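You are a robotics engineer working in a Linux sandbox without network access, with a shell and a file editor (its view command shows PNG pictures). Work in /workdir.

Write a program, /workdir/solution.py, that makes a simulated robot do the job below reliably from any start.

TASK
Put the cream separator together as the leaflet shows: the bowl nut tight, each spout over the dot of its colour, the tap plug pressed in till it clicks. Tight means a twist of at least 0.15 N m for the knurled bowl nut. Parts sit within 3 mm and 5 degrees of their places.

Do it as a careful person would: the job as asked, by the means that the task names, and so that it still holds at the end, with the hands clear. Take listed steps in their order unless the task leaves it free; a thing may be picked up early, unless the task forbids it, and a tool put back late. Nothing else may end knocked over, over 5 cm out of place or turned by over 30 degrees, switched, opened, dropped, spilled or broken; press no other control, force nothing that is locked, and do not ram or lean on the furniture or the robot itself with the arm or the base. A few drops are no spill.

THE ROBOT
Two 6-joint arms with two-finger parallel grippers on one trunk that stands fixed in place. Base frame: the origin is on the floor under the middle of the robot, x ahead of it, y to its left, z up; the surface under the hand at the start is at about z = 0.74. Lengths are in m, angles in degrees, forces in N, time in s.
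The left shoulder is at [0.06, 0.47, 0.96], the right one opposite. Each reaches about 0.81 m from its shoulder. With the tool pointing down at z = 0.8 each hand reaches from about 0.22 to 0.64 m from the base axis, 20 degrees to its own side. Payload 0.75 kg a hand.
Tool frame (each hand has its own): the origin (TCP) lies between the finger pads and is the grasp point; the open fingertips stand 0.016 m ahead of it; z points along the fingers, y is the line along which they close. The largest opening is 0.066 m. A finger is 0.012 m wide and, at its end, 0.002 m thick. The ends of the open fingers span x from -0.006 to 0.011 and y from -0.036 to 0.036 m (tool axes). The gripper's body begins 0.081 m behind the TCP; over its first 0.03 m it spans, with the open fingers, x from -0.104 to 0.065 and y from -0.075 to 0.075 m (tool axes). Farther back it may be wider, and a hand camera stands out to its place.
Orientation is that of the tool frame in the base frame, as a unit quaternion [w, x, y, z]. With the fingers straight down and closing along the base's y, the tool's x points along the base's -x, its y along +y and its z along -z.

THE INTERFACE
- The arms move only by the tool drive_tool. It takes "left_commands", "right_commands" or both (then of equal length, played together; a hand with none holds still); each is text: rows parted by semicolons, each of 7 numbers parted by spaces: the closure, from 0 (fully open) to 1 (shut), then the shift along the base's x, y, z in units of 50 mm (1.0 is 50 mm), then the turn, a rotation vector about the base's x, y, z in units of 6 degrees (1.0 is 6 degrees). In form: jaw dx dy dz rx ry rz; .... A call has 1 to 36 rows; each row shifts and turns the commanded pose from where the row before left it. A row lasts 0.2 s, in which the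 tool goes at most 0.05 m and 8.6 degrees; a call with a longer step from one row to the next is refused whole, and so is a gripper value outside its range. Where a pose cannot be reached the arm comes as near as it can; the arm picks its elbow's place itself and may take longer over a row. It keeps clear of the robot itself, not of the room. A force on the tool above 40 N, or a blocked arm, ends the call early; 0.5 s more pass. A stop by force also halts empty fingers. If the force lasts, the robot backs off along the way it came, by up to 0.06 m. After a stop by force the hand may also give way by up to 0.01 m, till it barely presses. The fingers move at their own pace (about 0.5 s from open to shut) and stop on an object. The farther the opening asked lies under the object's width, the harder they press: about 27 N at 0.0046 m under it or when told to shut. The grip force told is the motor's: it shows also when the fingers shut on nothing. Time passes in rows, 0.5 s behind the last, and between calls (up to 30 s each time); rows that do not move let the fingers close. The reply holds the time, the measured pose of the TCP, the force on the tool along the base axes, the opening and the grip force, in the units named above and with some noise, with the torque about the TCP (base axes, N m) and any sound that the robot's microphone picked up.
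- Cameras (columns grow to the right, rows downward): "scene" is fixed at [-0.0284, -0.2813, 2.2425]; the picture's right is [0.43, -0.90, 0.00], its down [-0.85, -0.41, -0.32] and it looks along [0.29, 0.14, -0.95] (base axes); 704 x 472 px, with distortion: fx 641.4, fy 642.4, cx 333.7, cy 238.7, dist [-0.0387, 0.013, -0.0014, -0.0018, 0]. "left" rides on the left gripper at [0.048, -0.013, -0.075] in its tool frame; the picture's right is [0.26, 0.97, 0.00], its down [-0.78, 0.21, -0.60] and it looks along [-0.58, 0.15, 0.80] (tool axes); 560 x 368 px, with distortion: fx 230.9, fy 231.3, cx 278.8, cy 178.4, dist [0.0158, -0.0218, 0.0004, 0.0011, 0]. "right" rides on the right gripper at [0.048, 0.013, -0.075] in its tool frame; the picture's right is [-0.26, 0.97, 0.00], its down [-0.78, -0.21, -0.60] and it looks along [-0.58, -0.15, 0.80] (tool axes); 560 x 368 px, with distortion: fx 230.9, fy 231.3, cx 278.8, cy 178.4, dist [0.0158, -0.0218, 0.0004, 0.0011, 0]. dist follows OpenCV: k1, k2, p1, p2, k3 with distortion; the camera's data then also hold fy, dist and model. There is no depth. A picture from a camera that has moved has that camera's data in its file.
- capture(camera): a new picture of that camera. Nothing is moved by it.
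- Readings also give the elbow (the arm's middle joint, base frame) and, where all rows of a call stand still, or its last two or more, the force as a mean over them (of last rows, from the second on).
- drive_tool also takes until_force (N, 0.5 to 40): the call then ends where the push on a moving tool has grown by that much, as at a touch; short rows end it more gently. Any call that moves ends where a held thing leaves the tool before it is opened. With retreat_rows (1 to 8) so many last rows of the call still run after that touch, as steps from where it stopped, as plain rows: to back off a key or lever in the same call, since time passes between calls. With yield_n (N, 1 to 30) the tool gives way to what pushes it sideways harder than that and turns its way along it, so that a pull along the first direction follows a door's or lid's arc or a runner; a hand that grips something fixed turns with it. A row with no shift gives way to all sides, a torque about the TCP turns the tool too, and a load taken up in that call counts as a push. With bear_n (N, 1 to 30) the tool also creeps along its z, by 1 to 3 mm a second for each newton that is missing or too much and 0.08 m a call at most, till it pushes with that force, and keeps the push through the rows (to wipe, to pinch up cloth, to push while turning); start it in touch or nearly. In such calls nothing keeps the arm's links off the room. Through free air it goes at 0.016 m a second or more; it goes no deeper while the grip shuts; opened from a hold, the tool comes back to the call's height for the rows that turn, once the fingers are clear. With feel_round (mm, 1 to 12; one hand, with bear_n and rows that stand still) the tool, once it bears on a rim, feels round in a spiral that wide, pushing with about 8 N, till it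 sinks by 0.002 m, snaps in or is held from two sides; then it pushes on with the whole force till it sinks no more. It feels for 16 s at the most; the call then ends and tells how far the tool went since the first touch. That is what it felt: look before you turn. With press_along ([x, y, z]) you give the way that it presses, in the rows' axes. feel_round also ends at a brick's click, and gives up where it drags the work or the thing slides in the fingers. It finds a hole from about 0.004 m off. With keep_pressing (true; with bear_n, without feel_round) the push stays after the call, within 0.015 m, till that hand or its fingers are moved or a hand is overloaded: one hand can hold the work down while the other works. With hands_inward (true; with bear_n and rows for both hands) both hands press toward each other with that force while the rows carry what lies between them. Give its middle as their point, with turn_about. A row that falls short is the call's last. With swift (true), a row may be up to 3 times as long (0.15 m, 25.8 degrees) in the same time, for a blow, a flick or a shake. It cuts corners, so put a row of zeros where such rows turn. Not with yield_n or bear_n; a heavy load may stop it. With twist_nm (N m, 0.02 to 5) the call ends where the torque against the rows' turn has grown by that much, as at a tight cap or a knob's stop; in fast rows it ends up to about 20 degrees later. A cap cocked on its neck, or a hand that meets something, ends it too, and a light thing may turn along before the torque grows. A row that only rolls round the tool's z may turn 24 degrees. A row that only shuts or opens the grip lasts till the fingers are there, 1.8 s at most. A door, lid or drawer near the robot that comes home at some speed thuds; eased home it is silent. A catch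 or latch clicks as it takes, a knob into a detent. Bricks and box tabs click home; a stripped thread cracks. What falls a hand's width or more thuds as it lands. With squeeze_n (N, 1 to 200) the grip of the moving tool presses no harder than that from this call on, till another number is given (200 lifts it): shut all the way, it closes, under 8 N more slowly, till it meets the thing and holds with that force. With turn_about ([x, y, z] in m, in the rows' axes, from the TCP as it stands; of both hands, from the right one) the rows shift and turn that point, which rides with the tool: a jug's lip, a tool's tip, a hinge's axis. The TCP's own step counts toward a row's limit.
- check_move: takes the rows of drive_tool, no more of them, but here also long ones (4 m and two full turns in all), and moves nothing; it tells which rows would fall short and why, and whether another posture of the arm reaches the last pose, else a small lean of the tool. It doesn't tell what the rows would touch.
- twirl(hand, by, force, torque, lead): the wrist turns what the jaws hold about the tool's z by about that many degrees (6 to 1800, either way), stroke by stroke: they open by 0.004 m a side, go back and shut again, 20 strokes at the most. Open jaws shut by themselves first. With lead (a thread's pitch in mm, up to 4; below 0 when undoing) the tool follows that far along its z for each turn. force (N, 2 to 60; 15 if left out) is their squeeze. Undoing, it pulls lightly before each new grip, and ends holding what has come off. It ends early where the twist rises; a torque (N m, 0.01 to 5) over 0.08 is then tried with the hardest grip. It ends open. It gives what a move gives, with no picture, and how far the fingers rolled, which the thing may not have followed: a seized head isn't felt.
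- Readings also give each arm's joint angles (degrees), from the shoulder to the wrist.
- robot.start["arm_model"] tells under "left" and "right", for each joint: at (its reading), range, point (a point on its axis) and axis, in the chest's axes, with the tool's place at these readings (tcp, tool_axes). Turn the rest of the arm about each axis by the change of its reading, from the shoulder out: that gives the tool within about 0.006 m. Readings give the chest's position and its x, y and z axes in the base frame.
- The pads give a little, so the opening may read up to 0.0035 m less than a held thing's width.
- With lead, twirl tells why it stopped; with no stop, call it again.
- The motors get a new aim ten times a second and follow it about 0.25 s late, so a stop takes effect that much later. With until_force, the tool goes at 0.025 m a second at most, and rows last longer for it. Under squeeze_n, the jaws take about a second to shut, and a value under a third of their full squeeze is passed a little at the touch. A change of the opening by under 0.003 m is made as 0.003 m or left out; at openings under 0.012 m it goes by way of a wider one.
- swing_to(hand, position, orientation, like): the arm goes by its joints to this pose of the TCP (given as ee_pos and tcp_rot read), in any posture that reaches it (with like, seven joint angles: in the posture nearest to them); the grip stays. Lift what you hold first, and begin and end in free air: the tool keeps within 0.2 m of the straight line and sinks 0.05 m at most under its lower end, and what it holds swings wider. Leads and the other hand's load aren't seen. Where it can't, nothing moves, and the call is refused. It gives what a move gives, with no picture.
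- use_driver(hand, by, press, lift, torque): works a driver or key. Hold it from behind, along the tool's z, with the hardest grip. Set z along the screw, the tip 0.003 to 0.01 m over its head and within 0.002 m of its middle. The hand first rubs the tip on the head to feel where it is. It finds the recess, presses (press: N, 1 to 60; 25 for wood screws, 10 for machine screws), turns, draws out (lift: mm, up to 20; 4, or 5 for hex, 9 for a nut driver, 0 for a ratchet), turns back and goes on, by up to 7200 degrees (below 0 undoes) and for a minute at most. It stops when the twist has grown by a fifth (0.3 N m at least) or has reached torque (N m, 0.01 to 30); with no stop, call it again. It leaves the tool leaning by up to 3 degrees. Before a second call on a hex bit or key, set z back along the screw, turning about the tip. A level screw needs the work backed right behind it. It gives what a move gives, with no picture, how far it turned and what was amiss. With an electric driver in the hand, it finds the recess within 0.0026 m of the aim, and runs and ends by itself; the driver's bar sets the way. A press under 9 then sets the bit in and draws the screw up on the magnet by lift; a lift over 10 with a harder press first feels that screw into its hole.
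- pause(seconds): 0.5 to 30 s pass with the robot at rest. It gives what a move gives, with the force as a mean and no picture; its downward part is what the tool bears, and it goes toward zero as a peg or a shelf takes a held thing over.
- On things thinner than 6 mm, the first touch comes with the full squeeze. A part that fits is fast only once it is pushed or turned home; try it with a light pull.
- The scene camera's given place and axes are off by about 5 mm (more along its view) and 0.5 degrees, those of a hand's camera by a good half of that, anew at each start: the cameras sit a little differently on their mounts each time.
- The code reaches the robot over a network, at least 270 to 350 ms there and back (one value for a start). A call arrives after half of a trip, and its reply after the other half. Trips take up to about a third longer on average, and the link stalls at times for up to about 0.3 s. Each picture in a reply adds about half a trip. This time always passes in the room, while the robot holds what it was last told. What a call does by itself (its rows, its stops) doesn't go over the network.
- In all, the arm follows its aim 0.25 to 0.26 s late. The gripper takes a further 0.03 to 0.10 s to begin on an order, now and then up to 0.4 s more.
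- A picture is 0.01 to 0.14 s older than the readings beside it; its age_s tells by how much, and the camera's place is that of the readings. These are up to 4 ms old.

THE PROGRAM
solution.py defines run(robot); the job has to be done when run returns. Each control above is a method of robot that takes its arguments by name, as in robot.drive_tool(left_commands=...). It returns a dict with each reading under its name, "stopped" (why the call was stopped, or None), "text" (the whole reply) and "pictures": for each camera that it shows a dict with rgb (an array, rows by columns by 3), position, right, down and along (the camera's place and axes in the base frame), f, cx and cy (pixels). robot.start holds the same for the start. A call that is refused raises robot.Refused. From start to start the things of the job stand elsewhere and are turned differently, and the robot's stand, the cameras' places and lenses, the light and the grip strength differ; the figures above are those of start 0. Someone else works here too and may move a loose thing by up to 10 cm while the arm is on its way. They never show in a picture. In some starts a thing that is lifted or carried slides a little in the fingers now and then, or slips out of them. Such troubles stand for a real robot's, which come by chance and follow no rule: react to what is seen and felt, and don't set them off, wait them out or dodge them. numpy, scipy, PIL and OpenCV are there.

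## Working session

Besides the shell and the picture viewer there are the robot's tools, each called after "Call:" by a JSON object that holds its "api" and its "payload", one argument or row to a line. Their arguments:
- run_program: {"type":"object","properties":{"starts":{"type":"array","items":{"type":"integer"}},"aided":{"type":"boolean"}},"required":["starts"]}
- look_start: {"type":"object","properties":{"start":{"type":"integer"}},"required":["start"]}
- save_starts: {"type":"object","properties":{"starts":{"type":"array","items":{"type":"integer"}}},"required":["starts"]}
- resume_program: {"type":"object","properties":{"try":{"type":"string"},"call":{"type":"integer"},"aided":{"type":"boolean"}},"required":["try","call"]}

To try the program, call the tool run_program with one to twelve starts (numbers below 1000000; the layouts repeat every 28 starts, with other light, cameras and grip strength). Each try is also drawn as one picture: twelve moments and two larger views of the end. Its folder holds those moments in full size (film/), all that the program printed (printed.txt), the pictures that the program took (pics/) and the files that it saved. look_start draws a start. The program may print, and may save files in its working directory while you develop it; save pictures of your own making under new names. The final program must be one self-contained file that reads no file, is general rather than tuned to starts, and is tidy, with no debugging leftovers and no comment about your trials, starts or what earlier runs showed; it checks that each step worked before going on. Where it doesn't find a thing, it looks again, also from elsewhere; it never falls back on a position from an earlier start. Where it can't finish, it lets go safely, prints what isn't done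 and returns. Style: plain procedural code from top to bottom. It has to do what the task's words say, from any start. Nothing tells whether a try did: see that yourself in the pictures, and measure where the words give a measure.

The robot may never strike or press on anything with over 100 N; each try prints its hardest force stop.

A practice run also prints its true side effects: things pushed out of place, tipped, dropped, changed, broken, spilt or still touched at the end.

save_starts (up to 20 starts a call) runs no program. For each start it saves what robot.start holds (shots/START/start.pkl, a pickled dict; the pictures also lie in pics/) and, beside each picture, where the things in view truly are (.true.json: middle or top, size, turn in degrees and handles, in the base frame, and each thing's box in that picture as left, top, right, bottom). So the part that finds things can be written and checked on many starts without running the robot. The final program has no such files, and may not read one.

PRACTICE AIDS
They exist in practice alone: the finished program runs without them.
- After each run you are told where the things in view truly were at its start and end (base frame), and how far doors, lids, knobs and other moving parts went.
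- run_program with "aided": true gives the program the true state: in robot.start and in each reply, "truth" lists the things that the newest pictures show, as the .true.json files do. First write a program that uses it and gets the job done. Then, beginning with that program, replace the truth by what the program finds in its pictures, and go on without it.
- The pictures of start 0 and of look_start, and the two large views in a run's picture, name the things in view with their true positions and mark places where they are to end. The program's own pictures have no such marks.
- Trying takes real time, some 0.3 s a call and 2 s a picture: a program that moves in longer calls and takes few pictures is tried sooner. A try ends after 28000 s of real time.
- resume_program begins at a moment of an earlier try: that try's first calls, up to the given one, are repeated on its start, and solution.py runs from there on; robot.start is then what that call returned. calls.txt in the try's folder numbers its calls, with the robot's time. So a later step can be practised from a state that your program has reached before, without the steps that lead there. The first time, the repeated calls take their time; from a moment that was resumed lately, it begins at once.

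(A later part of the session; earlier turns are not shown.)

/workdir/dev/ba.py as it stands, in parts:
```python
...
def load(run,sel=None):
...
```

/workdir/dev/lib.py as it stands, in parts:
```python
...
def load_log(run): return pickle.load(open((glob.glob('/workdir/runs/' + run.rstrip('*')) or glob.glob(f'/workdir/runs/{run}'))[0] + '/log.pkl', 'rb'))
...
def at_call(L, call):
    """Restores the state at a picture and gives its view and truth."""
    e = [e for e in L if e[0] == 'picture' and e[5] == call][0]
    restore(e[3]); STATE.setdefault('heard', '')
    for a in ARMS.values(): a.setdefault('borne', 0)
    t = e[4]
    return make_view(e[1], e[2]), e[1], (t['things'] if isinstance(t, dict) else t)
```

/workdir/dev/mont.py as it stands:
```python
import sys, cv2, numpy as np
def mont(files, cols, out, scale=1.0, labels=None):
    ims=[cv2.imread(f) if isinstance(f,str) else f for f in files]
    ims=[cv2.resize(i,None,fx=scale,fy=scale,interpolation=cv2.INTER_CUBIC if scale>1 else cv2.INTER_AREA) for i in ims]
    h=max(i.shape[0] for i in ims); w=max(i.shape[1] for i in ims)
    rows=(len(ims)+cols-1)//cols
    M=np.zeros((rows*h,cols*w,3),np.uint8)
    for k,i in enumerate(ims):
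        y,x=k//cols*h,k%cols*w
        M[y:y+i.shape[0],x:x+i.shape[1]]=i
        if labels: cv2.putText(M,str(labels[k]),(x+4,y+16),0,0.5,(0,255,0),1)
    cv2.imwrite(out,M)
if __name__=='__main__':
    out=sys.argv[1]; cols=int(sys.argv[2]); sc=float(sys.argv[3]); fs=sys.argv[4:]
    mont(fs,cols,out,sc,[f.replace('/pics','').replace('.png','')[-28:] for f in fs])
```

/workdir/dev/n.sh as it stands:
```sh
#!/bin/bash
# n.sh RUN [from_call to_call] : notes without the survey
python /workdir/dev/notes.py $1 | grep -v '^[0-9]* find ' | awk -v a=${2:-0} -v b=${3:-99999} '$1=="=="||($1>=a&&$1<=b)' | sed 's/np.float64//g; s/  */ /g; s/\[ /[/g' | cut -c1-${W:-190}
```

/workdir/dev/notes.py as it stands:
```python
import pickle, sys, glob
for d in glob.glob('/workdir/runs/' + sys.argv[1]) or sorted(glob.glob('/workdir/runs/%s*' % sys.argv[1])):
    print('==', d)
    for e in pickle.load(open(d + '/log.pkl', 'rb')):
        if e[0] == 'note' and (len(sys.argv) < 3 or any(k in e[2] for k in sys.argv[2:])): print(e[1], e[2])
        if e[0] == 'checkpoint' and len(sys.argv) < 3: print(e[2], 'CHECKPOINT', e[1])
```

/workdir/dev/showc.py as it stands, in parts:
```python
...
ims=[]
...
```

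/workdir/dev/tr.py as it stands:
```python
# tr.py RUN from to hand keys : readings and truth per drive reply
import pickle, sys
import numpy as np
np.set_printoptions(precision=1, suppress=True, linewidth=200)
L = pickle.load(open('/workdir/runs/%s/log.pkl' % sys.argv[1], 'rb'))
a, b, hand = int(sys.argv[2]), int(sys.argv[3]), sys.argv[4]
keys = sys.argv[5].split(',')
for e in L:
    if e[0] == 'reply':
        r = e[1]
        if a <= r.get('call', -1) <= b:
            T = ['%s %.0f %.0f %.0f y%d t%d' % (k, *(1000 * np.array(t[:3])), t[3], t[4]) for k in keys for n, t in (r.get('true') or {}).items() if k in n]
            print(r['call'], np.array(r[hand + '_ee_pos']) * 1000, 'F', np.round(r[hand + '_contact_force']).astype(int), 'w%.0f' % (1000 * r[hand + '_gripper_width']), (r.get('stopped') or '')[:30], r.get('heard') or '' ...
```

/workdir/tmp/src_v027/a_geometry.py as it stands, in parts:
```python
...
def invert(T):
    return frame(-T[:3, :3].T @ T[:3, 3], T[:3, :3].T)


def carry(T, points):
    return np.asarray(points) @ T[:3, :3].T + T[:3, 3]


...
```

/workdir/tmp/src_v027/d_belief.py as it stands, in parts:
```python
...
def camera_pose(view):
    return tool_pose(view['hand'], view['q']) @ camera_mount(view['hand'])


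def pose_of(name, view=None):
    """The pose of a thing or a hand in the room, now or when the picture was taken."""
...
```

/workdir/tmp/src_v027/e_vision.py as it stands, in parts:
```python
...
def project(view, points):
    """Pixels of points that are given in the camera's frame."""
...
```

Call:
{"api": "run_program", "payload": {
  "starts": [33,55,36,51,41,29,31,34,37,39,44,47],
  "aided": true
}}

```text
start 33: the program ran to its end; ended at 1519 s after 618 calls; force stops 0; side effects: none; picture: runs/028_start33/film.png
truly, at the start (base frame, m): bowl base middle [0.517, 0.238, 0.783], turned 151.0 degrees; sealing ring middle [0.302, 0.293, 0.76], turned -86.0 degrees; cone disc middle [0.308, 0.204, 0.772], turned -86.0 degrees; cone disc middle [0.313, 0.114, 0.772], turned -86.0 degrees; cone disc middle [0.319, 0.024, 0.772], turned -86.0 degrees; cone disc middle [0.392, 0.299, 0.772], turned -86.0 degrees; cone disc middle [0.397, 0.209, 0.772], turned -86.0 degrees; cone disc middle [0.403, 0.119, 0.772], turned -86.0 degrees; brass top disc middle [0.408, 0.03, 0.777], turned -86.0 degrees; bowl hood middle [0.547, 0.05, 0.773], turned 37.0 degrees; skim milk spout middle [0.438, -0.289, 0.769], turned -3.0 degrees; cream spout middle [0.361, -0.505, 0.761], turned -73.0 degrees; float chamber middle [0.619, -0.368, 0.763], turned -74.0 degrees; milk float middle [0.613, 0.154, 0.753], turned 99.0 degrees; milk tank middle [0.564, -0.621, 0.78], turned -55.0 degrees; knurled bowl nut middle [0.529, 0.354, 0.746], turned 111.0 degrees
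truly, at the end (base frame, m): skim milk spout middle [0.438, -0.123, 0.858], turned 123.0 degrees; cream spout middle [0.436, -0.175, 0.9], turned -129.0 degrees; float chamber middle [0.456, -0.149, 0.936], turned -36.0 degrees; milk tank middle [0.456, -0.149, 0.991], turned 16.0 degrees; tap plug middle [0.549, -0.096, 0.758], turned -68.0 degrees; separator crank middle [0.58, -0.212, 0.792], turned to 0.0 degrees (shut 0.0, open 360.0); draining board middle [0.354, 0.162, 0.763], turned -86.0 degrees; tap stand middle [0.31, -0.15, 0.75], turned -90.0 degrees
truly, parts that move: separator crank turns from 0 (shut) to 360 (open) degrees: 0 at the start, 0 to 0 on the way, 0 at the end
fit_part plug no hand can bring it home
fit_part plug no hand can bring it home
fit_part plug no hand can bring it home
fit_part plug no hand can bring it home
fit_part plug no hand can bring it home
fit_part plug no hand can bring it home
CRASH RuntimeError('no hand can bring it home')

start 55: the program ran to its end; ended at 2208 s after 949 calls; force stops 0; side effects: none; picture: runs/028_start55/film.png
truly, at the start (base frame, m): bowl base middle [0.472, 0.028, 0.783], turned -88.0 degrees; sealing ring middle [0.227, 0.258, 0.76], turned -87.0 degrees; cone disc middle [0.233, 0.168, 0.772], turned -87.0 degrees; cone disc middle [0.238, 0.079, 0.772], turned -87.0 degrees; cone disc middle [0.244, -0.011, 0.772], turned -87.0 degrees; cone disc middle [0.317, 0.264, 0.772], turned -87.0 degrees; cone disc middle [0.323, 0.174, 0.772], turned -87.0 degrees; cone disc middle [0.328, 0.084, 0.772], turned -87.0 degrees; brass top disc middle [0.333, -0.006, 0.777], turned -87.0 degrees; bowl hood middle [0.446, 0.165, 0.773], turned 74.0 degrees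; skim milk spout middle [0.362, -0.288, 0.769], turned -167.0 degrees; cream spout middle [0.262, -0.496, 0.761], turned 74.0 degrees; float chamber middle [0.548, -0.336, 0.763], turned -133.0 degrees; milk float middle [0.445, 0.358, 0.753], turned 75.0 degrees; milk tank middle [0.527, -0.538, 0.78], turned -108.0 degrees; knurled bowl nut middle [0.497, 0.259, 0.746], turned -17.0 degrees
truly, at the end (base frame, m): skim milk spout middle [0.387, -0.124, 0.858], turned 126.0 degrees; cream spout middle [0.388, -0.176, 0.9], turned -126.0 degrees; float chamber middle [0.407, -0.151, 0.936], turned -147.0 degrees; milk tank middle [0.407, -0.152, 0.991], turned 167.0 degrees; separator crank middle [0.53, -0.212, 0.792], turned to 0.0 degrees (shut 0.0, open 360.0); tap stand middle [0.26, -0.15, 0.75], turned -90.0 degrees; leaflet middle [0.693, 0.249, 0.873], turned -90.0 degrees; draining board middle [0.28, 0.127, 0.763], turned -86.0 degrees
truly, parts that move: separator crank turns from 0 (shut) to 360 (open) degrees: 0 at the start, 0 to 0 on the way, 0 at the end
press_plug a cup has jumped out of its seat
set_spouts a cup has jumped out of its seat

start 36: the program ran to its end; ended at 1579 s after 669 calls; force stops 0; side effects: none; picture: runs/028_start36/film.png
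truly, at the start (base frame, m): bowl base middle [0.576, -0.005, 0.783], turned -179.0 degrees; sealing ring middle [0.308, 0.291, 0.76], turned -80.0 degrees; cone disc middle [0.324, 0.203, 0.772], turned -80.0 degrees; cone disc middle [0.34, 0.114, 0.772], turned -80.0 degrees; cone disc middle [0.356, 0.025, 0.772], turned -80.0 degrees; cone disc middle [0.396, 0.307, 0.772], turned -80.0 degrees; cone disc middle [0.412, 0.219, 0.772], turned -80.0 degrees; cone disc middle [0.428, 0.13, 0.772], turned -80.0 degrees; brass top disc middle [0.445, 0.042, 0.777], turned -80.0 degrees; bowl hood middle [0.583, 0.142, 0.773], turned -86.0 degrees; skim milk spout middle [0.381, -0.318, 0.769], turned -15.0 degrees; cream spout middle [0.336, -0.525, 0.761], turned -79.0 degrees; float chamber middle [0.615, -0.344, 0.763], turned -171.0 degrees; milk float middle [0.605, 0.305, 0.753], turned -16.0 degrees; milk tank middle [0.564, -0.611, 0.78], turned 130.0 degrees; knurled bowl nut middle [0.614, 0.374, 0.746], turned -127.0 degrees
truly, at the end (base frame, m): skim milk spout middle [0.438, -0.123, 0.858], turned 121.0 degrees; cream spout middle [0.435, -0.176, 0.9], turned -127.0 degrees; float chamber middle [0.455, -0.15, 0.936], turned -153.0 degrees; milk float middle [0.554, 0.336, 0.753], turned -18.0 degrees; milk tank middle [0.564, -0.611, 0.78], turned 130.0 degrees; tap plug middle [0.413, -0.408, 0.75], turned 45.0 degrees; separator crank middle [0.58, -0.212, 0.792], turned to 0.0 degrees (shut 0.0, open 360.0); draining board middle [0.376, 0.166, 0.763], turned -80.0 degrees; tap stand middle [0.31, -0.15, 0.75], turned -90.0 degrees
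truly, parts that move: separator crank turns from 0 (shut) to 360 (open) degrees: 0 at the start, 0 to 0 on the way, 0 at the end
fit_part float no hand can bring it home
fit_part float no hand can bring it home
fit_part float no hand can bring it home
fit_part float no hand can bring it home
fit_part float no hand can bring it home
fit_part float no hand can bring it home
CRASH RuntimeError('no hand can bring it home')

start 51: the program ran to its end; ended at 1482 s after 638 calls; force stops 0; side effects: none; picture: runs/028_start51/film.png
truly, at the start (base frame, m): bowl base middle [0.596, 0.058, 0.783], turned 10.0 degrees; sealing ring middle [0.359, 0.338, 0.76], turned -92.0 degrees; cone disc middle [0.355, 0.248, 0.772], turned -92.0 degrees; cone disc middle [0.352, 0.158, 0.772], turned -92.0 degrees; cone disc middle [0.348, 0.068, 0.772], turned -92.0 degrees; cone disc middle [0.449, 0.334, 0.772], turned -92.0 degrees; cone disc middle [0.445, 0.244, 0.772], turned -92.0 degrees; cone disc middle [0.441, 0.154, 0.772], turned -92.0 degrees; brass top disc middle [0.438, 0.064, 0.777], turned -92.0 degrees; bowl hood middle [0.549, 0.18, 0.773], turned -82.0 degrees; skim milk spout middle [0.431, -0.268, 0.769], turned -15.0 degrees; cream spout middle [0.416, -0.448, 0.761], turned -98.0 degrees; float chamber middle [0.679, -0.273, 0.763], turned 60.0 degrees; milk float middle [0.586, 0.405, 0.753], turned 27.0 degrees; milk tank middle [0.624, -0.488, 0.78], turned -28.0 degrees; knurled bowl nut middle [0.574, 0.276, 0.746], turned 41.0 degrees
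truly, at the end (base frame, m): skim milk spout middle [0.487, -0.074, 0.858], turned 125.0 degrees; cream spout middle [0.487, -0.127, 0.9], turned -125.0 degrees; float chamber middle [0.505, -0.101, 0.936], turned 82.0 degrees; milk tank middle [0.504, -0.1, 0.991], turned 8.0 degrees; tap plug middle [0.504, -0.1, 1.004], turned 13.0 degrees; draining board middle [0.399, 0.2, 0.763], turned -92.0 degrees

start 41: the program ran to its end; ended at 254 s after 119 calls; force stops 0; side effects: none; picture: runs/028_start41/film.png
truly, at the start (base frame, m): bowl base middle [0.508, 0.099, 0.783], turned -139.0 degrees; sealing ring middle [0.268, 0.35, 0.76], turned -85.0 degrees; cone disc middle [0.276, 0.26, 0.772], turned -85.0 degrees; cone disc middle [0.284, 0.17, 0.772], turned -85.0 degrees; cone disc middle [0.291, 0.081, 0.772], turned -85.0 degrees; cone disc middle [0.358, 0.357, 0.772], turned -85.0 degrees; cone disc middle [0.366, 0.268, 0.772], turned -85.0 degrees; cone disc middle [0.373, 0.178, 0.772], turned -85.0 degrees; brass top disc middle [0.381, 0.088, 0.777], turned -85.0 degrees; bowl hood middle [0.556, 0.228, 0.773], turned 53.0 degrees; skim milk spout middle [0.372, -0.215, 0.769], turned 178.0 degrees; cream spout middle [0.345, -0.432, 0.761], turned 154.0 degrees; float chamber middle [0.641, -0.198, 0.763], turned -164.0 degrees; milk float middle [0.553, 0.329, 0.753], turned 125.0 degrees; milk tank middle [0.546, -0.407, 0.78], turned 5.0 degrees; knurled bowl nut middle [0.482, 0.37, 0.746], turned -52.0 degrees
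truly, at the end (base frame, m): bowl base middle [0.405, -0.05, 0.871], turned 160.0 degrees; sealing ring middle [0.405, -0.051, 0.837], turned 139.0 degrees; cone disc middle [0.284, 0.17, 0.772], turned -85.0 degrees; cone disc middle [0.291, 0.081, 0.772], turned -85.0 degrees; cone disc middle [0.358, 0.357, 0.772], turned -85.0 degrees; cone disc middle [0.365, 0.268, 0.772], turned -85.0 degrees; cone disc middle [0.373, 0.178, 0.772], turned -85.0 degrees; brass top disc middle [0.381, 0.088, 0.777], turned -85.0 degrees; bowl hood middle [0.556, 0.228, 0.773], turned 53.0 degrees; skim milk spout middle [0.372, -0.215, 0.769], turned 178.0 degrees; cream spout middle [0.345, -0.432, 0.761], turned 154.0 degrees; float chamber middle [0.641, -0.198, 0.763], turned -164.0 degrees; milk tank middle [0.546, -0.407, 0.78], turned 5.0 degrees; knurled bowl nut middle [0.482, 0.37, 0.746], turned -52.0 degrees; tap plug middle [0.643, -0.06, 0.75], turned -52.0 degrees; draining board middle [0.325, 0.219, 0.763], turned -85.0 degrees
fit_part base a part is no longer where it was
fit_part ring it does not sit right
fit_part ring no hand can bring it home
fit_part ring no hand can bring it home
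fit_part ring no hand can bring it home
fit_part ring no hand can bring it home
fit_part ring no hand can bring it home
CRASH RuntimeError('no hand can bring it home')

start 29: the program ran to its end; ended at 1639 s after 685 calls; force stops 0; side effects: none; picture: runs/028_start29/film.png
truly, at the start (base frame, m): bowl base middle [0.53, 0.053, 0.783], turned 146.0 degrees; sealing ring middle [0.256, 0.296, 0.76], turned -84.0 degrees; cone disc middle [0.265, 0.206, 0.772], turned -84.0 degrees; cone disc middle [0.274, 0.117, 0.772], turned -84.0 degrees; cone disc middle [0.284, 0.027, 0.772], turned -84.0 degrees; cone disc middle [0.345, 0.305, 0.772], turned -84.0 degrees; cone disc middle [0.354, 0.216, 0.772], turned -84.0 degrees; cone disc middle [0.364, 0.126, 0.772], turned -84.0 degrees; brass top disc middle [0.373, 0.037, 0.777], turned -84.0 degrees; bowl hood middle [0.48, 0.248, 0.773], turned 88.0 degrees; skim milk spout middle [0.396, -0.235, 0.769], turned 70.0 degrees; cream spout middle [0.253, -0.447, 0.761], turned -93.0 degrees; float chamber middle [0.602, -0.242, 0.763], turned -67.0 degrees; milk float middle [0.559, 0.395, 0.753], turned 74.0 degrees; milk tank middle [0.589, -0.454, 0.78], turned -92.0 degrees; knurled bowl nut middle [0.583, 0.31, 0.746], turned 8.0 degrees
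truly, at the end (base frame, m): skim milk spout middle [0.387, -0.073, 0.858], turned 124.0 degrees; cream spout middle [0.386, -0.124, 0.9], turned -126.0 degrees; float chamber middle [0.404, -0.098, 0.936], turned -30.0 degrees; milk tank middle [0.404, -0.098, 0.991], turned -36.0 degrees; tap plug middle [0.404, -0.098, 1.004], turned -167.0 degrees; draining board middle [0.314, 0.166, 0.763], turned -84.0 degrees; separator crank middle [0.53, -0.162, 0.792], turned to 0.0 degrees (shut 0.0, open 360.0)
truly, parts that move: separator crank turns from 0 (shut) to 360 (open) degrees: 0 at the start, 0 to 0 on the way, 0 at the end
fit_part top disc it does not sit right
lay_out_plug it does not show in the hand
fit_part blue spout a part is no longer where it was

start 31: the program ran to its end; ended at 1704 s after 708 calls; force stops 0; side effects: none; picture: runs/028_start31/film.png
truly, at the start (base frame, m): bowl base middle [0.504, 0.04, 0.783], turned 14.0 degrees; sealing ring middle [0.304, 0.326, 0.76], turned -92.0 degrees; cone disc middle [0.301, 0.236, 0.772], turned -92.0 degrees; cone disc middle [0.297, 0.146, 0.772], turned -92.0 degrees; cone disc middle [0.294, 0.056, 0.772], turned -92.0 degrees; cone disc middle [0.394, 0.322, 0.772], turned -92.0 degrees; cone disc middle [0.391, 0.232, 0.772], turned -92.0 degrees; cone disc middle [0.387, 0.142, 0.772], turned -92.0 degrees; brass top disc middle [0.384, 0.052, 0.777], turned -92.0 degrees; bowl hood middle [0.516, 0.173, 0.773], turned -8.0 degrees; skim milk spout middle [0.331, -0.268, 0.769], turned -15.0 degrees; cream spout middle [0.273, -0.474, 0.761], turned -113.0 degrees; float chamber middle [0.576, -0.301, 0.763], turned -47.0 degrees; milk float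 middle [0.519, 0.269, 0.753], turned 5.0 degrees; milk tank middle [0.513, -0.475, 0.78], turned 2.0 degrees; knurled bowl nut middle [0.469, 0.368, 0.746], turned 89.0 degrees
truly, at the end (base frame, m): skim milk spout middle [0.391, -0.071, 0.858], turned 116.0 degrees; cream spout middle [0.38, -0.121, 0.9], turned -142.0 degrees; float chamber middle [0.406, -0.102, 0.936], turned -49.0 degrees; milk tank middle [0.406, -0.102, 0.991], turned 101.0 degrees; tap plug middle [0.413, -0.135, 0.993], turned -117.0 degrees; draining board middle [0.343, 0.188, 0.763], turned -92.0 degrees; separator crank middle [0.53, -0.162, 0.792], turned to 0.0 degrees (shut 0.0, open 360.0); leaflet middle [0.715, 0.272, 0.873], turned -89.0 degrees
truly, parts that move: separator crank turns from 0 (shut) to 360 (open) degrees: 0 at the start, 0 to 0 on the way, 0 at the end
fit_part plug it does not sit right
fit_part plug the plug is nowhere to be seen
fit_part plug a part is no longer where it was
fit_part plug a part is no longer where it was
fit_part plug a part is no longer where it was
fit_part plug the plug is nowhere to be seen
CRASH RuntimeError('the plug is nowhere to be seen')

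start 34: the program ran to its end; ended at 1492 s after 635 calls; force stops 0; side effects: none; picture: runs/028_start34/film.png
truly, at the start (base frame, m): bowl base middle [0.5, 0.087, 0.783], turned 22.0 degrees; sealing ring middle [0.282, 0.358, 0.76], turned -90.0 degrees; cone disc middle [0.283, 0.268, 0.772], turned -90.0 degrees; cone disc middle [0.284, 0.178, 0.772], turned -90.0 degrees; cone disc middle [0.284, 0.088, 0.772], turned -90.0 degrees; cone disc middle [0.372, 0.359, 0.772], turned -90.0 degrees; cone disc middle [0.373, 0.269, 0.772], turned -90.0 degrees; cone disc middle [0.374, 0.179, 0.772], turned -90.0 degrees; brass top disc middle [0.374, 0.089, 0.777], turned -90.0 degrees; bowl hood middle [0.562, 0.235, 0.773], turned -83.0 degrees; skim milk spout middle [0.356, -0.206, 0.769], turned 5.0 degrees; cream spout middle [0.279, -0.408, 0.761], turned -76.0 degrees; float chamber middle [0.625, -0.203, 0.763], turned 1.0 degrees; milk float middle [0.453, 0.506, 0.753], turned -143.0 degrees; milk tank middle [0.529, -0.426, 0.78], turned -69.0 degrees; knurled bowl nut middle [0.488, 0.221, 0.746], turned 2.0 degrees
truly, at the end (base frame, m): skim milk spout middle [0.387, -0.024, 0.858], turned 124.0 degrees; cream spout middle [0.387, -0.077, 0.9], turned -125.0 degrees; float chamber middle [0.406, -0.051, 0.936], turned 25.0 degrees; milk tank middle [0.407, -0.051, 0.991], turned -85.0 degrees; tap plug middle [0.407, -0.051, 1.004], turned -129.0 degrees; draining board middle [0.329, 0.224, 0.763], turned -90.0 degrees
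lay_out_plug it does not show in the hand
fit_part yellow spout a part is no longer where it was

start 37: the program ran to its end; ended at 1479 s after 626 calls; force stops 0; side effects: none; picture: runs/028_start37/film.png
truly, at the start (base frame, m): bowl base middle [0.556, 0.08, 0.783], turned 172.0 degrees; sealing ring middle [0.341, 0.416, 0.76], turned -110.0 degrees; cone disc middle [0.311, 0.332, 0.772], turned -110.0 degrees; cone disc middle [0.281, 0.247, 0.772], turned -110.0 degrees; cone disc middle [0.251, 0.162, 0.772], turned -110.0 degrees; cone disc middle [0.426, 0.386, 0.772], turned -110.0 degrees; cone disc middle [0.396, 0.301, 0.772], turned -110.0 degrees; cone disc middle [0.366, 0.217, 0.772], turned -110.0 degrees; brass top disc middle [0.335, 0.132, 0.777], turned -110.0 degrees; bowl hood middle [0.538, 0.191, 0.773], turned 85.0 degrees; skim milk spout middle [0.362, -0.223, 0.769], turned -2.0 degrees; cream spout middle [0.292, -0.363, 0.761], turned 3.0 degrees; float chamber middle [0.664, -0.255, 0.763], turned 167.0 degrees; milk float middle [0.557, 0.418, 0.753], turned 165.0 degrees; milk tank middle [0.52, -0.501, 0.78], turned 92.0 degrees; knurled bowl nut middle [0.573, 0.323, 0.746], turned 117.0 degrees
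truly, at the end (base frame, m): skim milk spout middle [0.386, -0.023, 0.858], turned 125.0 degrees; cream spout middle [0.385, -0.075, 0.9], turned -126.0 degrees; float chamber middle [0.404, -0.049, 0.936], turned -170.0 degrees; milk tank middle [0.404, -0.048, 0.991], turned -144.0 degrees; tap plug middle [0.404, -0.048, 1.004], turned 102.0 degrees; draining board middle [0.339, 0.274, 0.763], turned -110.0 degrees; separator crank middle [0.53, -0.112, 0.792], turned to 0.0 degrees (shut 0.0, open 360.0)
truly, parts that move: separator crank turns from 0 (shut) to 360 (open) degrees: 0 at the start, 0 to 0 on the way, 0 at the end

start 39: the program ran to its end; ended at 1995 s after 831 calls; force stops 0; side effects: none; picture: runs/028_start39/film.png
truly, at the start (base frame, m): bowl base middle [0.482, 0.056, 0.783], turned 35.0 degrees; sealing ring middle [0.265, 0.351, 0.76], turned -97.0 degrees; cone disc middle [0.254, 0.261, 0.772], turned -97.0 degrees; cone disc middle [0.242, 0.172, 0.772], turned -97.0 degrees; cone disc middle [0.231, 0.083, 0.772], turned -97.0 degrees; cone disc middle [0.354, 0.339, 0.772], turned -97.0 degrees; cone disc middle [0.343, 0.25, 0.772], turned -97.0 degrees; cone disc middle [0.331, 0.161, 0.772], turned -97.0 degrees; brass top disc middle [0.32, 0.072, 0.777], turned -97.0 degrees; bowl hood middle [0.515, 0.449, 0.773], turned -6.0 degrees; skim milk spout middle [0.344, -0.279, 0.769], turned -19.0 degrees; cream spout middle [0.285, -0.48, 0.761], turned -122.0 degrees; float chamber middle [0.611, -0.258, 0.763], turned 177.0 degrees; milk float middle [0.493, 0.218, 0.753], turned -33.0 degrees; milk tank middle [0.531, -0.486, 0.78], turned -16.0 degrees; knurled bowl nut middle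 [0.592, 0.085, 0.746], turned -70.0 degrees
truly, at the end (base frame, m): bowl hood middle [0.405, -0.1, 0.871], turned -119.0 degrees; skim milk spout middle [0.386, -0.075, 0.858], turned 126.0 degrees; cream spout middle [0.387, -0.128, 0.9], turned -125.0 degrees; float chamber middle [0.408, -0.02, 0.802], turned 176.0 degrees; milk tank middle [0.392, 0.056, 0.798], turned -26.0 degrees; knurled bowl nut middle [0.405, -0.1, 0.91], turned -175.0 degrees; tap plug middle [0.393, 0.063, 0.809], turned 98.0 degrees; separator crank middle [0.53, -0.162, 0.792], turned to 0.0 degrees (shut 0.0, open 360.0); draining board middle [0.292, 0.211, 0.763], turned -97.0 degrees; tap stand middle [0.266, -0.103, 0.75], turned -89.0 degrees
truly, parts that move: separator crank turns from 0 (shut) to 360 (open) degrees: 0 at the start, 0 to 0 on the way, 0 at the end
set_spouts a cup has jumped out of its seat
set_spouts the chamber is nowhere to be seen
set_spouts the chamber is nowhere to be seen
set_spouts a part is no longer where it was
set_spouts the chamber is nowhere to be seen
set_spouts the chamber is nowhere to be seen
CRASH RuntimeError('the chamber is nowhere to be seen')

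start 44: the program ran to its end; ended at 1533 s after 663 calls; force stops 0; side effects: none; picture: runs/028_start44/film.png
truly, at the start (base frame, m): bowl base middle [0.556, 0.093, 0.783], turned -103.0 degrees; sealing ring middle [0.286, 0.377, 0.76], turned -86.0 degrees; cone disc middle [0.292, 0.288, 0.772], turned -86.0 degrees; cone disc middle [0.298, 0.198, 0.772], turned -86.0 degrees; cone disc middle [0.304, 0.108, 0.772], turned -86.0 degrees; cone disc middle [0.376, 0.384, 0.772], turned -86.0 degrees; cone disc middle [0.382, 0.294, 0.772], turned -86.0 degrees; cone disc middle [0.388, 0.204, 0.772], turned -86.0 degrees; brass top disc middle [0.394, 0.114, 0.777], turned -86.0 degrees; bowl hood middle [0.51, 0.38, 0.773], turned -109.0 degrees; skim milk spout middle [0.381, -0.218, 0.769], turned -15.0 degrees; cream spout middle [0.417, -0.415, 0.761], turned -97.0 degrees; float chamber middle [0.572, -0.251, 0.763], turned -22.0 degrees; milk float middle [0.512, 0.243, 0.753], turned 54.0 degrees; milk tank middle [0.62, -0.516, 0.78], turned 158.0 degrees; knurled bowl nut middle [0.615, 0.244, 0.746], turned 136.0 degrees
truly, at the end (base frame, m): skim milk spout middle [0.438, -0.024, 0.858], turned 124.0 degrees; cream spout middle [0.436, -0.075, 0.9], turned -127.0 degrees; float chamber middle [0.455, -0.049, 0.936], turned -3.0 degrees; milk tank middle [0.456, -0.05, 0.991], turned -147.0 degrees; tap plug middle [0.456, -0.05, 1.004], turned 126.0 degrees; draining board middle [0.34, 0.244, 0.763], turned -86.0 degrees
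fit_part nut it does not sit right

start 47: the program ran to its end; ended at 1394 s after 573 calls; force stops 0; side effects: none; picture: runs/028_start47/film.png
truly, at the start (base frame, m): bowl base middle [0.496, 0.097, 0.783], turned 10.0 degrees; sealing ring middle [0.27, 0.364, 0.76], turned -92.0 degrees; cone disc middle [0.266, 0.274, 0.772], turned -92.0 degrees; cone disc middle [0.262, 0.184, 0.772], turned -92.0 degrees; cone disc middle [0.259, 0.094, 0.772], turned -92.0 degrees; cone disc middle [0.36, 0.361, 0.772], turned -92.0 degrees; cone disc middle [0.356, 0.271, 0.772], turned -92.0 degrees; cone disc middle [0.352, 0.181, 0.772], turned -92.0 degrees; brass top disc middle [0.349, 0.091, 0.777], turned -92.0 degrees; bowl hood middle [0.48, 0.277, 0.773], turned 177.0 degrees; skim milk spout middle [0.322, -0.204, 0.769], turned 177.0 degrees; cream spout middle [0.283, -0.388, 0.761], turned -92.0 degrees; float chamber middle [0.548, -0.258, 0.763], turned 142.0 degrees; milk float middle [0.523, 0.374, 0.753], turned 18.0 degrees; milk tank middle [0.492, -0.473, 0.78], turned -142.0 degrees; knurled bowl nut middle [0.306, 0.48, 0.746], turned 164.0 degrees
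truly, at the end (base frame, m): skim milk spout middle [0.387, -0.024, 0.858], turned 125.0 degrees; cream spout middle [0.387, -0.076, 0.9], turned -125.0 degrees; float chamber middle [0.405, -0.049, 0.936], turned 161.0 degrees; milk tank middle [0.406, -0.049, 0.991], turned -158.0 degrees; tap plug middle [0.406, -0.049, 1.004], turned -95.0 degrees; draining board middle [0.309, 0.228, 0.763], turned -92.0 degrees; leaflet middle [0.719, 0.316, 0.873], turned -96.0 degrees
```

```bash
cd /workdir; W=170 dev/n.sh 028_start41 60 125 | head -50
```

```text
== /workdir/runs/028_start41
61 take look ring 0.91 [-0. 0.3 -0.4 -0. -0. 0. ]
63 closed [-0.6 0. -0.3] after [-1. -0.9 0.2] width 3.40 33.40
65 sight ring 0.86 moved [0.5 -0.5 -0.5 -1.8 -0. 0.2] [None, None] w 3.40
67 sight ring 0.82 moved [-0.2 0.3 0.6 0.4 -0.5 0.1] [0.88, None] w 3.40
68 watch r ring 0.74 [0.51, 0.56] [1.9 100.3 0.5 0. ] [2.5 100.1 1. 0. ]
71 sight ring 0.70 moved [0.2 -0. 0. 0.4 0.2 0.3] [0.74, None] w 3.40
72 watch r ring 0.46 [0.56, 0.63] [1.5 7.9 0.4 0. ] [1.2 7.3 0.7 0. ]
73 down to 5.20 [2.4 -0.2 5.5] [0.4, -4.7, 2.8]
74 watch r ring 0.57 [0.59, 0.59] [2.4 5.5 0.2 0. ] [1.8 5.4 1. 0. ]
76 watch r ring 0.63 [0.56, 0.56] [0.1 10.5 0.2 0. ] [0.4 11.3 0.2 0. ]
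77 down to 5.20 [-0.8 0.4 5.2] [-0.4, 2.0, 3.5]
78 watch r ring 0.66 [0.52, 0.6] [0.9 5.2 0.2 0. ] [0.4 4. 0.1 0. ]
81 inspect r ring None [0.54, 0.52] [6.1 -3.1 3.4 0. ]
81 post left 6 13
83 inspect l ring 0.84 [0.66, 0.5] [1. 1.7 3.1 0. ]
83 TROUBLE fit_part ('ring',) it does not sit right 
88 inspect l ring 0.85 [0.69, 0.53] [0.7 1.1 2.9 0. ]
89 inspect r ring 0.57 [0.55, 0.55] [0.6 0.6 3.1 0. ]
89 TROUBLE fit_part ('ring',) no hand can bring it home 
94 inspect l ring 0.86 [0.66, 0.53] [0.6 0.8 2.9 0. ]
95 inspect r ring 0.57 [0.55, 0.59] [0.7 0.6 3.2 0. ]
95 TROUBLE fit_part ('ring',) no hand can bring it home 
100 inspect l ring 0.83 [0.68, 0.54] [0.6 0.9 2.9 0. ]
101 inspect r ring 0.59 [0.55, 0.57] [0.6 0.6 3.2 0. ]
101 TROUBLE fit_part ('ring',) no hand can bring it home 
106 inspect l ring 0.83 [0.66, 0.52] [0.6 0.9 2.8 0. ]
107 inspect r ring 0.58 [0.56, 0.59] [0.6 0.6 3.2 0. ]
107 TROUBLE fit_part ('ring',) no hand can bring it home 
112 inspect l ring 0.84 [0.66, 0.54] [0.7 1. 2.9 0. ]
113 inspect r ring 0.58 [0.55, 0.57] [0.6 0.6 3.1 0. ]
113 TROUBLE fit_part ('ring',) no hand can bring it home 
115 CRASH Traceback (most recent call last):
```

```bash
cd /workdir; W=170 dev/n.sh 028_start36 | grep -n -E 'relay|TROUBLE|plan |DONE fit the (cha|yel)|gone|found' | tail -16; echo; W=170 dev/n.sh 028_start33 | grep -E 'push|shove|relay|found|plug score' | tail
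```

```text
200:291 plan disc 6 right 25 1.61
217:315 plan top disc right 30 2.01
234:340 plan hood left 60 3.07
251:365 plan nut left 55 4.19
289:542 relay plug right 90 73 1.78 ((0.9594857804654644), 'r', 50) [389.6 -384.6 746.3]
298:559 plan blue spout right 25 1.26
321:584 plan yellow spout right 15 0.87
337:606 DONE fit the yellow spout [('skim milk ', [0.437, -0.124], [0.829, 0.887], 125.0, 0), ('cream spou', [0.438, -0.177], [0.879, 0.921], -122.0, 0)]
359:619 plan chamber right 25 0.46
371:638 DONE fit the chamber [('skim milk ', [0.438, -0.123], [0.829, 0.887], 121.0, 0), ('cream spou', [0.435, -0.176], [0.879, 0.921], -127.0, 0), ('float cham', [0.455, -0
373:638 TROUBLE fit_part ('float',) no hand can bring it home 
375:643 TROUBLE fit_part ('float',) no hand can bring it home 
377:648 TROUBLE fit_part ('float',) no hand can bring it home 
379:653 TROUBLE fit_part ('float',) no hand can bring it home 
381:658 TROUBLE fit_part ('float',) no hand can bring it home 
383:663 TROUBLE fit_part ('float',) no hand can bring it home 

26 plug score 0.88 [520. -97.5 756.7] [-0.9 -0.4 0.1]
445 shove option 1 [1. 0.3] 0.04 left 19.30 18.29
445 shove option 1 [0.9 0.5] 0.04 left 18.31 27.76
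445 shove option 1 [0.7 0.7] 0.04 left 7.51 29.54
445 push left 7.51 [30.4 30.4 0. ] [28.2 -71.2 -64.3]
453 plug score 0.60 [547.1 -88.4 756.7] [-1. 0.1 0.1]
455 plug score 0.91 [547.5 -102.5 756.7] [-0.9 -0.4 0.1]
455 found plug [585.2 -86.9 753.3]
529 relay float left 25 21 1.07 ((0.7318098088192839), 'r', 15) [290. -80. 740.]
```

```bash
cd /workdir; ls -l --time-style=full-iso runs/028_*/log.pkl runs/028_*/printed.txt | awk '{print $7, $9}' | cut -c1-8,19- | head -24; python - <<'E'
import pickle, time, glob
for s in (47, 37, 55):
    L = pickle.load(open('/workdir/runs/028_start%d/log.pkl' % s, 'rb'))
    N = [e for e in L if e[0] == 'note' and (e[2].startswith('DONE') or e[2].startswith('dots'))]
    print(s, ' | '.join('%s %s' % (e[2][5:19].replace('fit the ', ''), time.strftime('%H:%M', time.gmtime(e[3]))) for e in N))
E
```

```text
14:46:32 runs/028_start29/log.pkl
14:35:40 runs/028_start29/printed.txt
14:44:07 runs/028_start31/log.pkl
14:44:00 runs/028_start31/printed.txt
14:35:16 runs/028_start33/log.pkl
14:35:08 runs/028_start33/printed.txt
14:34:08 runs/028_start34/log.pkl
14:26:58 runs/028_start34/printed.txt
14:40:37 runs/028_start36/log.pkl
14:40:28 runs/028_start36/printed.txt
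14:40:52 runs/028_start37/log.pkl
13:09:42 runs/028_start37/printed.txt
14:50:15 runs/028_start39/log.pkl
14:50:10 runs/028_start39/printed.txt
13:17:54 runs/028_start41/log.pkl
13:17:44 runs/028_start41/printed.txt
14:32:16 runs/028_start44/log.pkl
13:29:05 runs/028_start44/printed.txt
14:31:37 runs/028_start47/log.pkl
13:09:25 runs/028_start47/printed.txt
14:32:57 runs/028_start51/log.pkl
13:09:02 runs/028_start51/printed.txt
14:50:39 runs/028_start55/log.pkl
14:39:20 runs/028_start55/printed.txt
47 0.00 3.00 13:13 | base [ 13:15 | ring [ 13:16 | disc 1 13:17 | disc 2 13:18 | disc 3 13:19 | disc 4 13:21 | disc 5 13:22 | disc 6 13:23 | top di 13:24 | hood [ 13:26 | nut [( 13:27 | tighten the nu 14:23 | bring the plug 14:23 | blue s 14:24 | set the spouts 14:24 | yellow 14:25 | set the spouts 14:26 | chambe 14:27 | float  14:27 | tank [ 14:28 | plug [ 14:30 | press in the p 14:31 | set the spouts 14:31
37 -0.50 2.94 13:13 | base [ 13:15 | ring [ 13:17 | disc 1 13:18 | disc 2 13:19 | disc 3 13:20 | disc 4 13:21 | disc 5 13:23 | disc 6 13:24 | top di 13:25 | hood [ 13:27 | nut [( 13:28 | tighten the nu 14:31 | bring the plug 14:31 | blue s 14:33 | set the spouts 14:33 | yellow 14:34 | set the spouts 14:34 | chambe 14:35 | float  14:36 | tank [ 14:37 | plug [ 14:39 | press in the p 14:40 | set the spouts 14:40
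55 -0.25 3.89 13:13 | base [ 13:15 | ring [ 13:16 | disc 1 13:18 | disc 2 13:19 | disc 3 13:21 | disc 4 13:22 | disc 5 13:23 | disc 6 13:25 | top di 13:26 | hood [ 13:28 | nut [( 13:29 | tighten the nu 14:22 | bring the plug 14:23 | blue s 14:25 | set the spouts 14:25 | yellow 14:26 | set the spouts 14:26 | chambe 14:27 | float  14:29 | tank [ 14:30 | plug [ 14:31 | press in the p 14:36 | set the spouts 14:50
```

```bash
cd /workdir; python dev/tr.py 028_start41 72 84 left 'sealing,bowl base' | cut -c1-170; cat dev/showc.py | head -20; cat > dev/t54.py <<'E'
exec(open('/workdir/dev/lib.py').read())
L = load_log('028_start41'); ims = []
for c in (78, 81, 83, 88):
    view, hand, truth = at_call(L, c)
    at = project(view, carry(invert(camera_pose(view)), pose_of('ring')[:3, 3]))
    im = cv2.getRectSubPix(view['rgb'][..., ::-1].copy(), (150, 120), tuple(map(float, at)))
    ims.append(cv2.rotate(cv2.resize((255 * (im / 255.) ** 0.7).astype(np.uint8), None, fx=4, fy=4, interpolation=cv2.INTER_CUBIC), cv2.ROTATE_180))
cv2.imwrite('/workdir/tmp/m.png', np.vstack([np.hstack(ims[:2]), np.hstack(ims[2:])]))
E
OMP_NUM_THREADS=1 python dev/t54.py
```

```text
73 [393.7 -71.  855.6] F [ 0 -5  3] w3   | sealing 407 -52 840 y140 t1; bowl base 405 -50 828 y160 t0
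75 [391.9 -71.3 860.3] F [ 0  2 -7] w3   | sealing 406 -52 845 y140 t0; bowl base 405 -50 828 y160 t0
77 [390.7 -70.9 854.3] F [0 2 4] w3   | sealing 404 -52 839 y139 t0; bowl base 405 -50 828 y160 t0
79 [390.3 -70.3 852.3] F [-2  7  2] w13   | sealing 405 -51 832 y139 t3; bowl base 405 -50 828 y160 t0
80 [388.6 -71.6 939.1] F [ 0  2 -7] w13   | sealing 405 -51 832 y139 t3; bowl base 405 -50 828 y160 t0
82 [385.   21.4 940.8] F [ 10 -15  -1] w66   | sealing 405 -51 832 y139 t3; bowl base 405 -50 828 y160 t0
# showc.py RUN call,call,... [cols scale raw]  pictures by call number
exec(open('/workdir/dev/lib.py').read())
L=load_log(sys.argv[1]+'*'); idx=[i for i,e in enumerate(L) if e[0]=='picture']
if ':' in sys.argv[2]: a,b=map(int,sys.argv[2].split(':')); calls=range(a,b+1)
else: calls=[int(a) for a in sys.argv[2].split(',')]
cols=int(sys.argv[3]) if len(sys.argv)>3 else 3; scale=float(sys.argv[4]) if len(sys.argv)>4 else 1
ims=[]
for k,i in enumerate(idx):
    e=L[i]
    if e[5] in calls:
        fits=[f[2] for f in L[i+1:(idx+[len(L)])[k+1]] if f[0]=='fit' and f[2]][:14]
        ims.append(draw({'rgb':e[2]['rgb']},[] if 'raw' in sys.argv else fits,scale,0.6,f'c{e[5]} {e[1][0]}'))
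mont(ims,cols,'/workdir/tmp/m.png')
```

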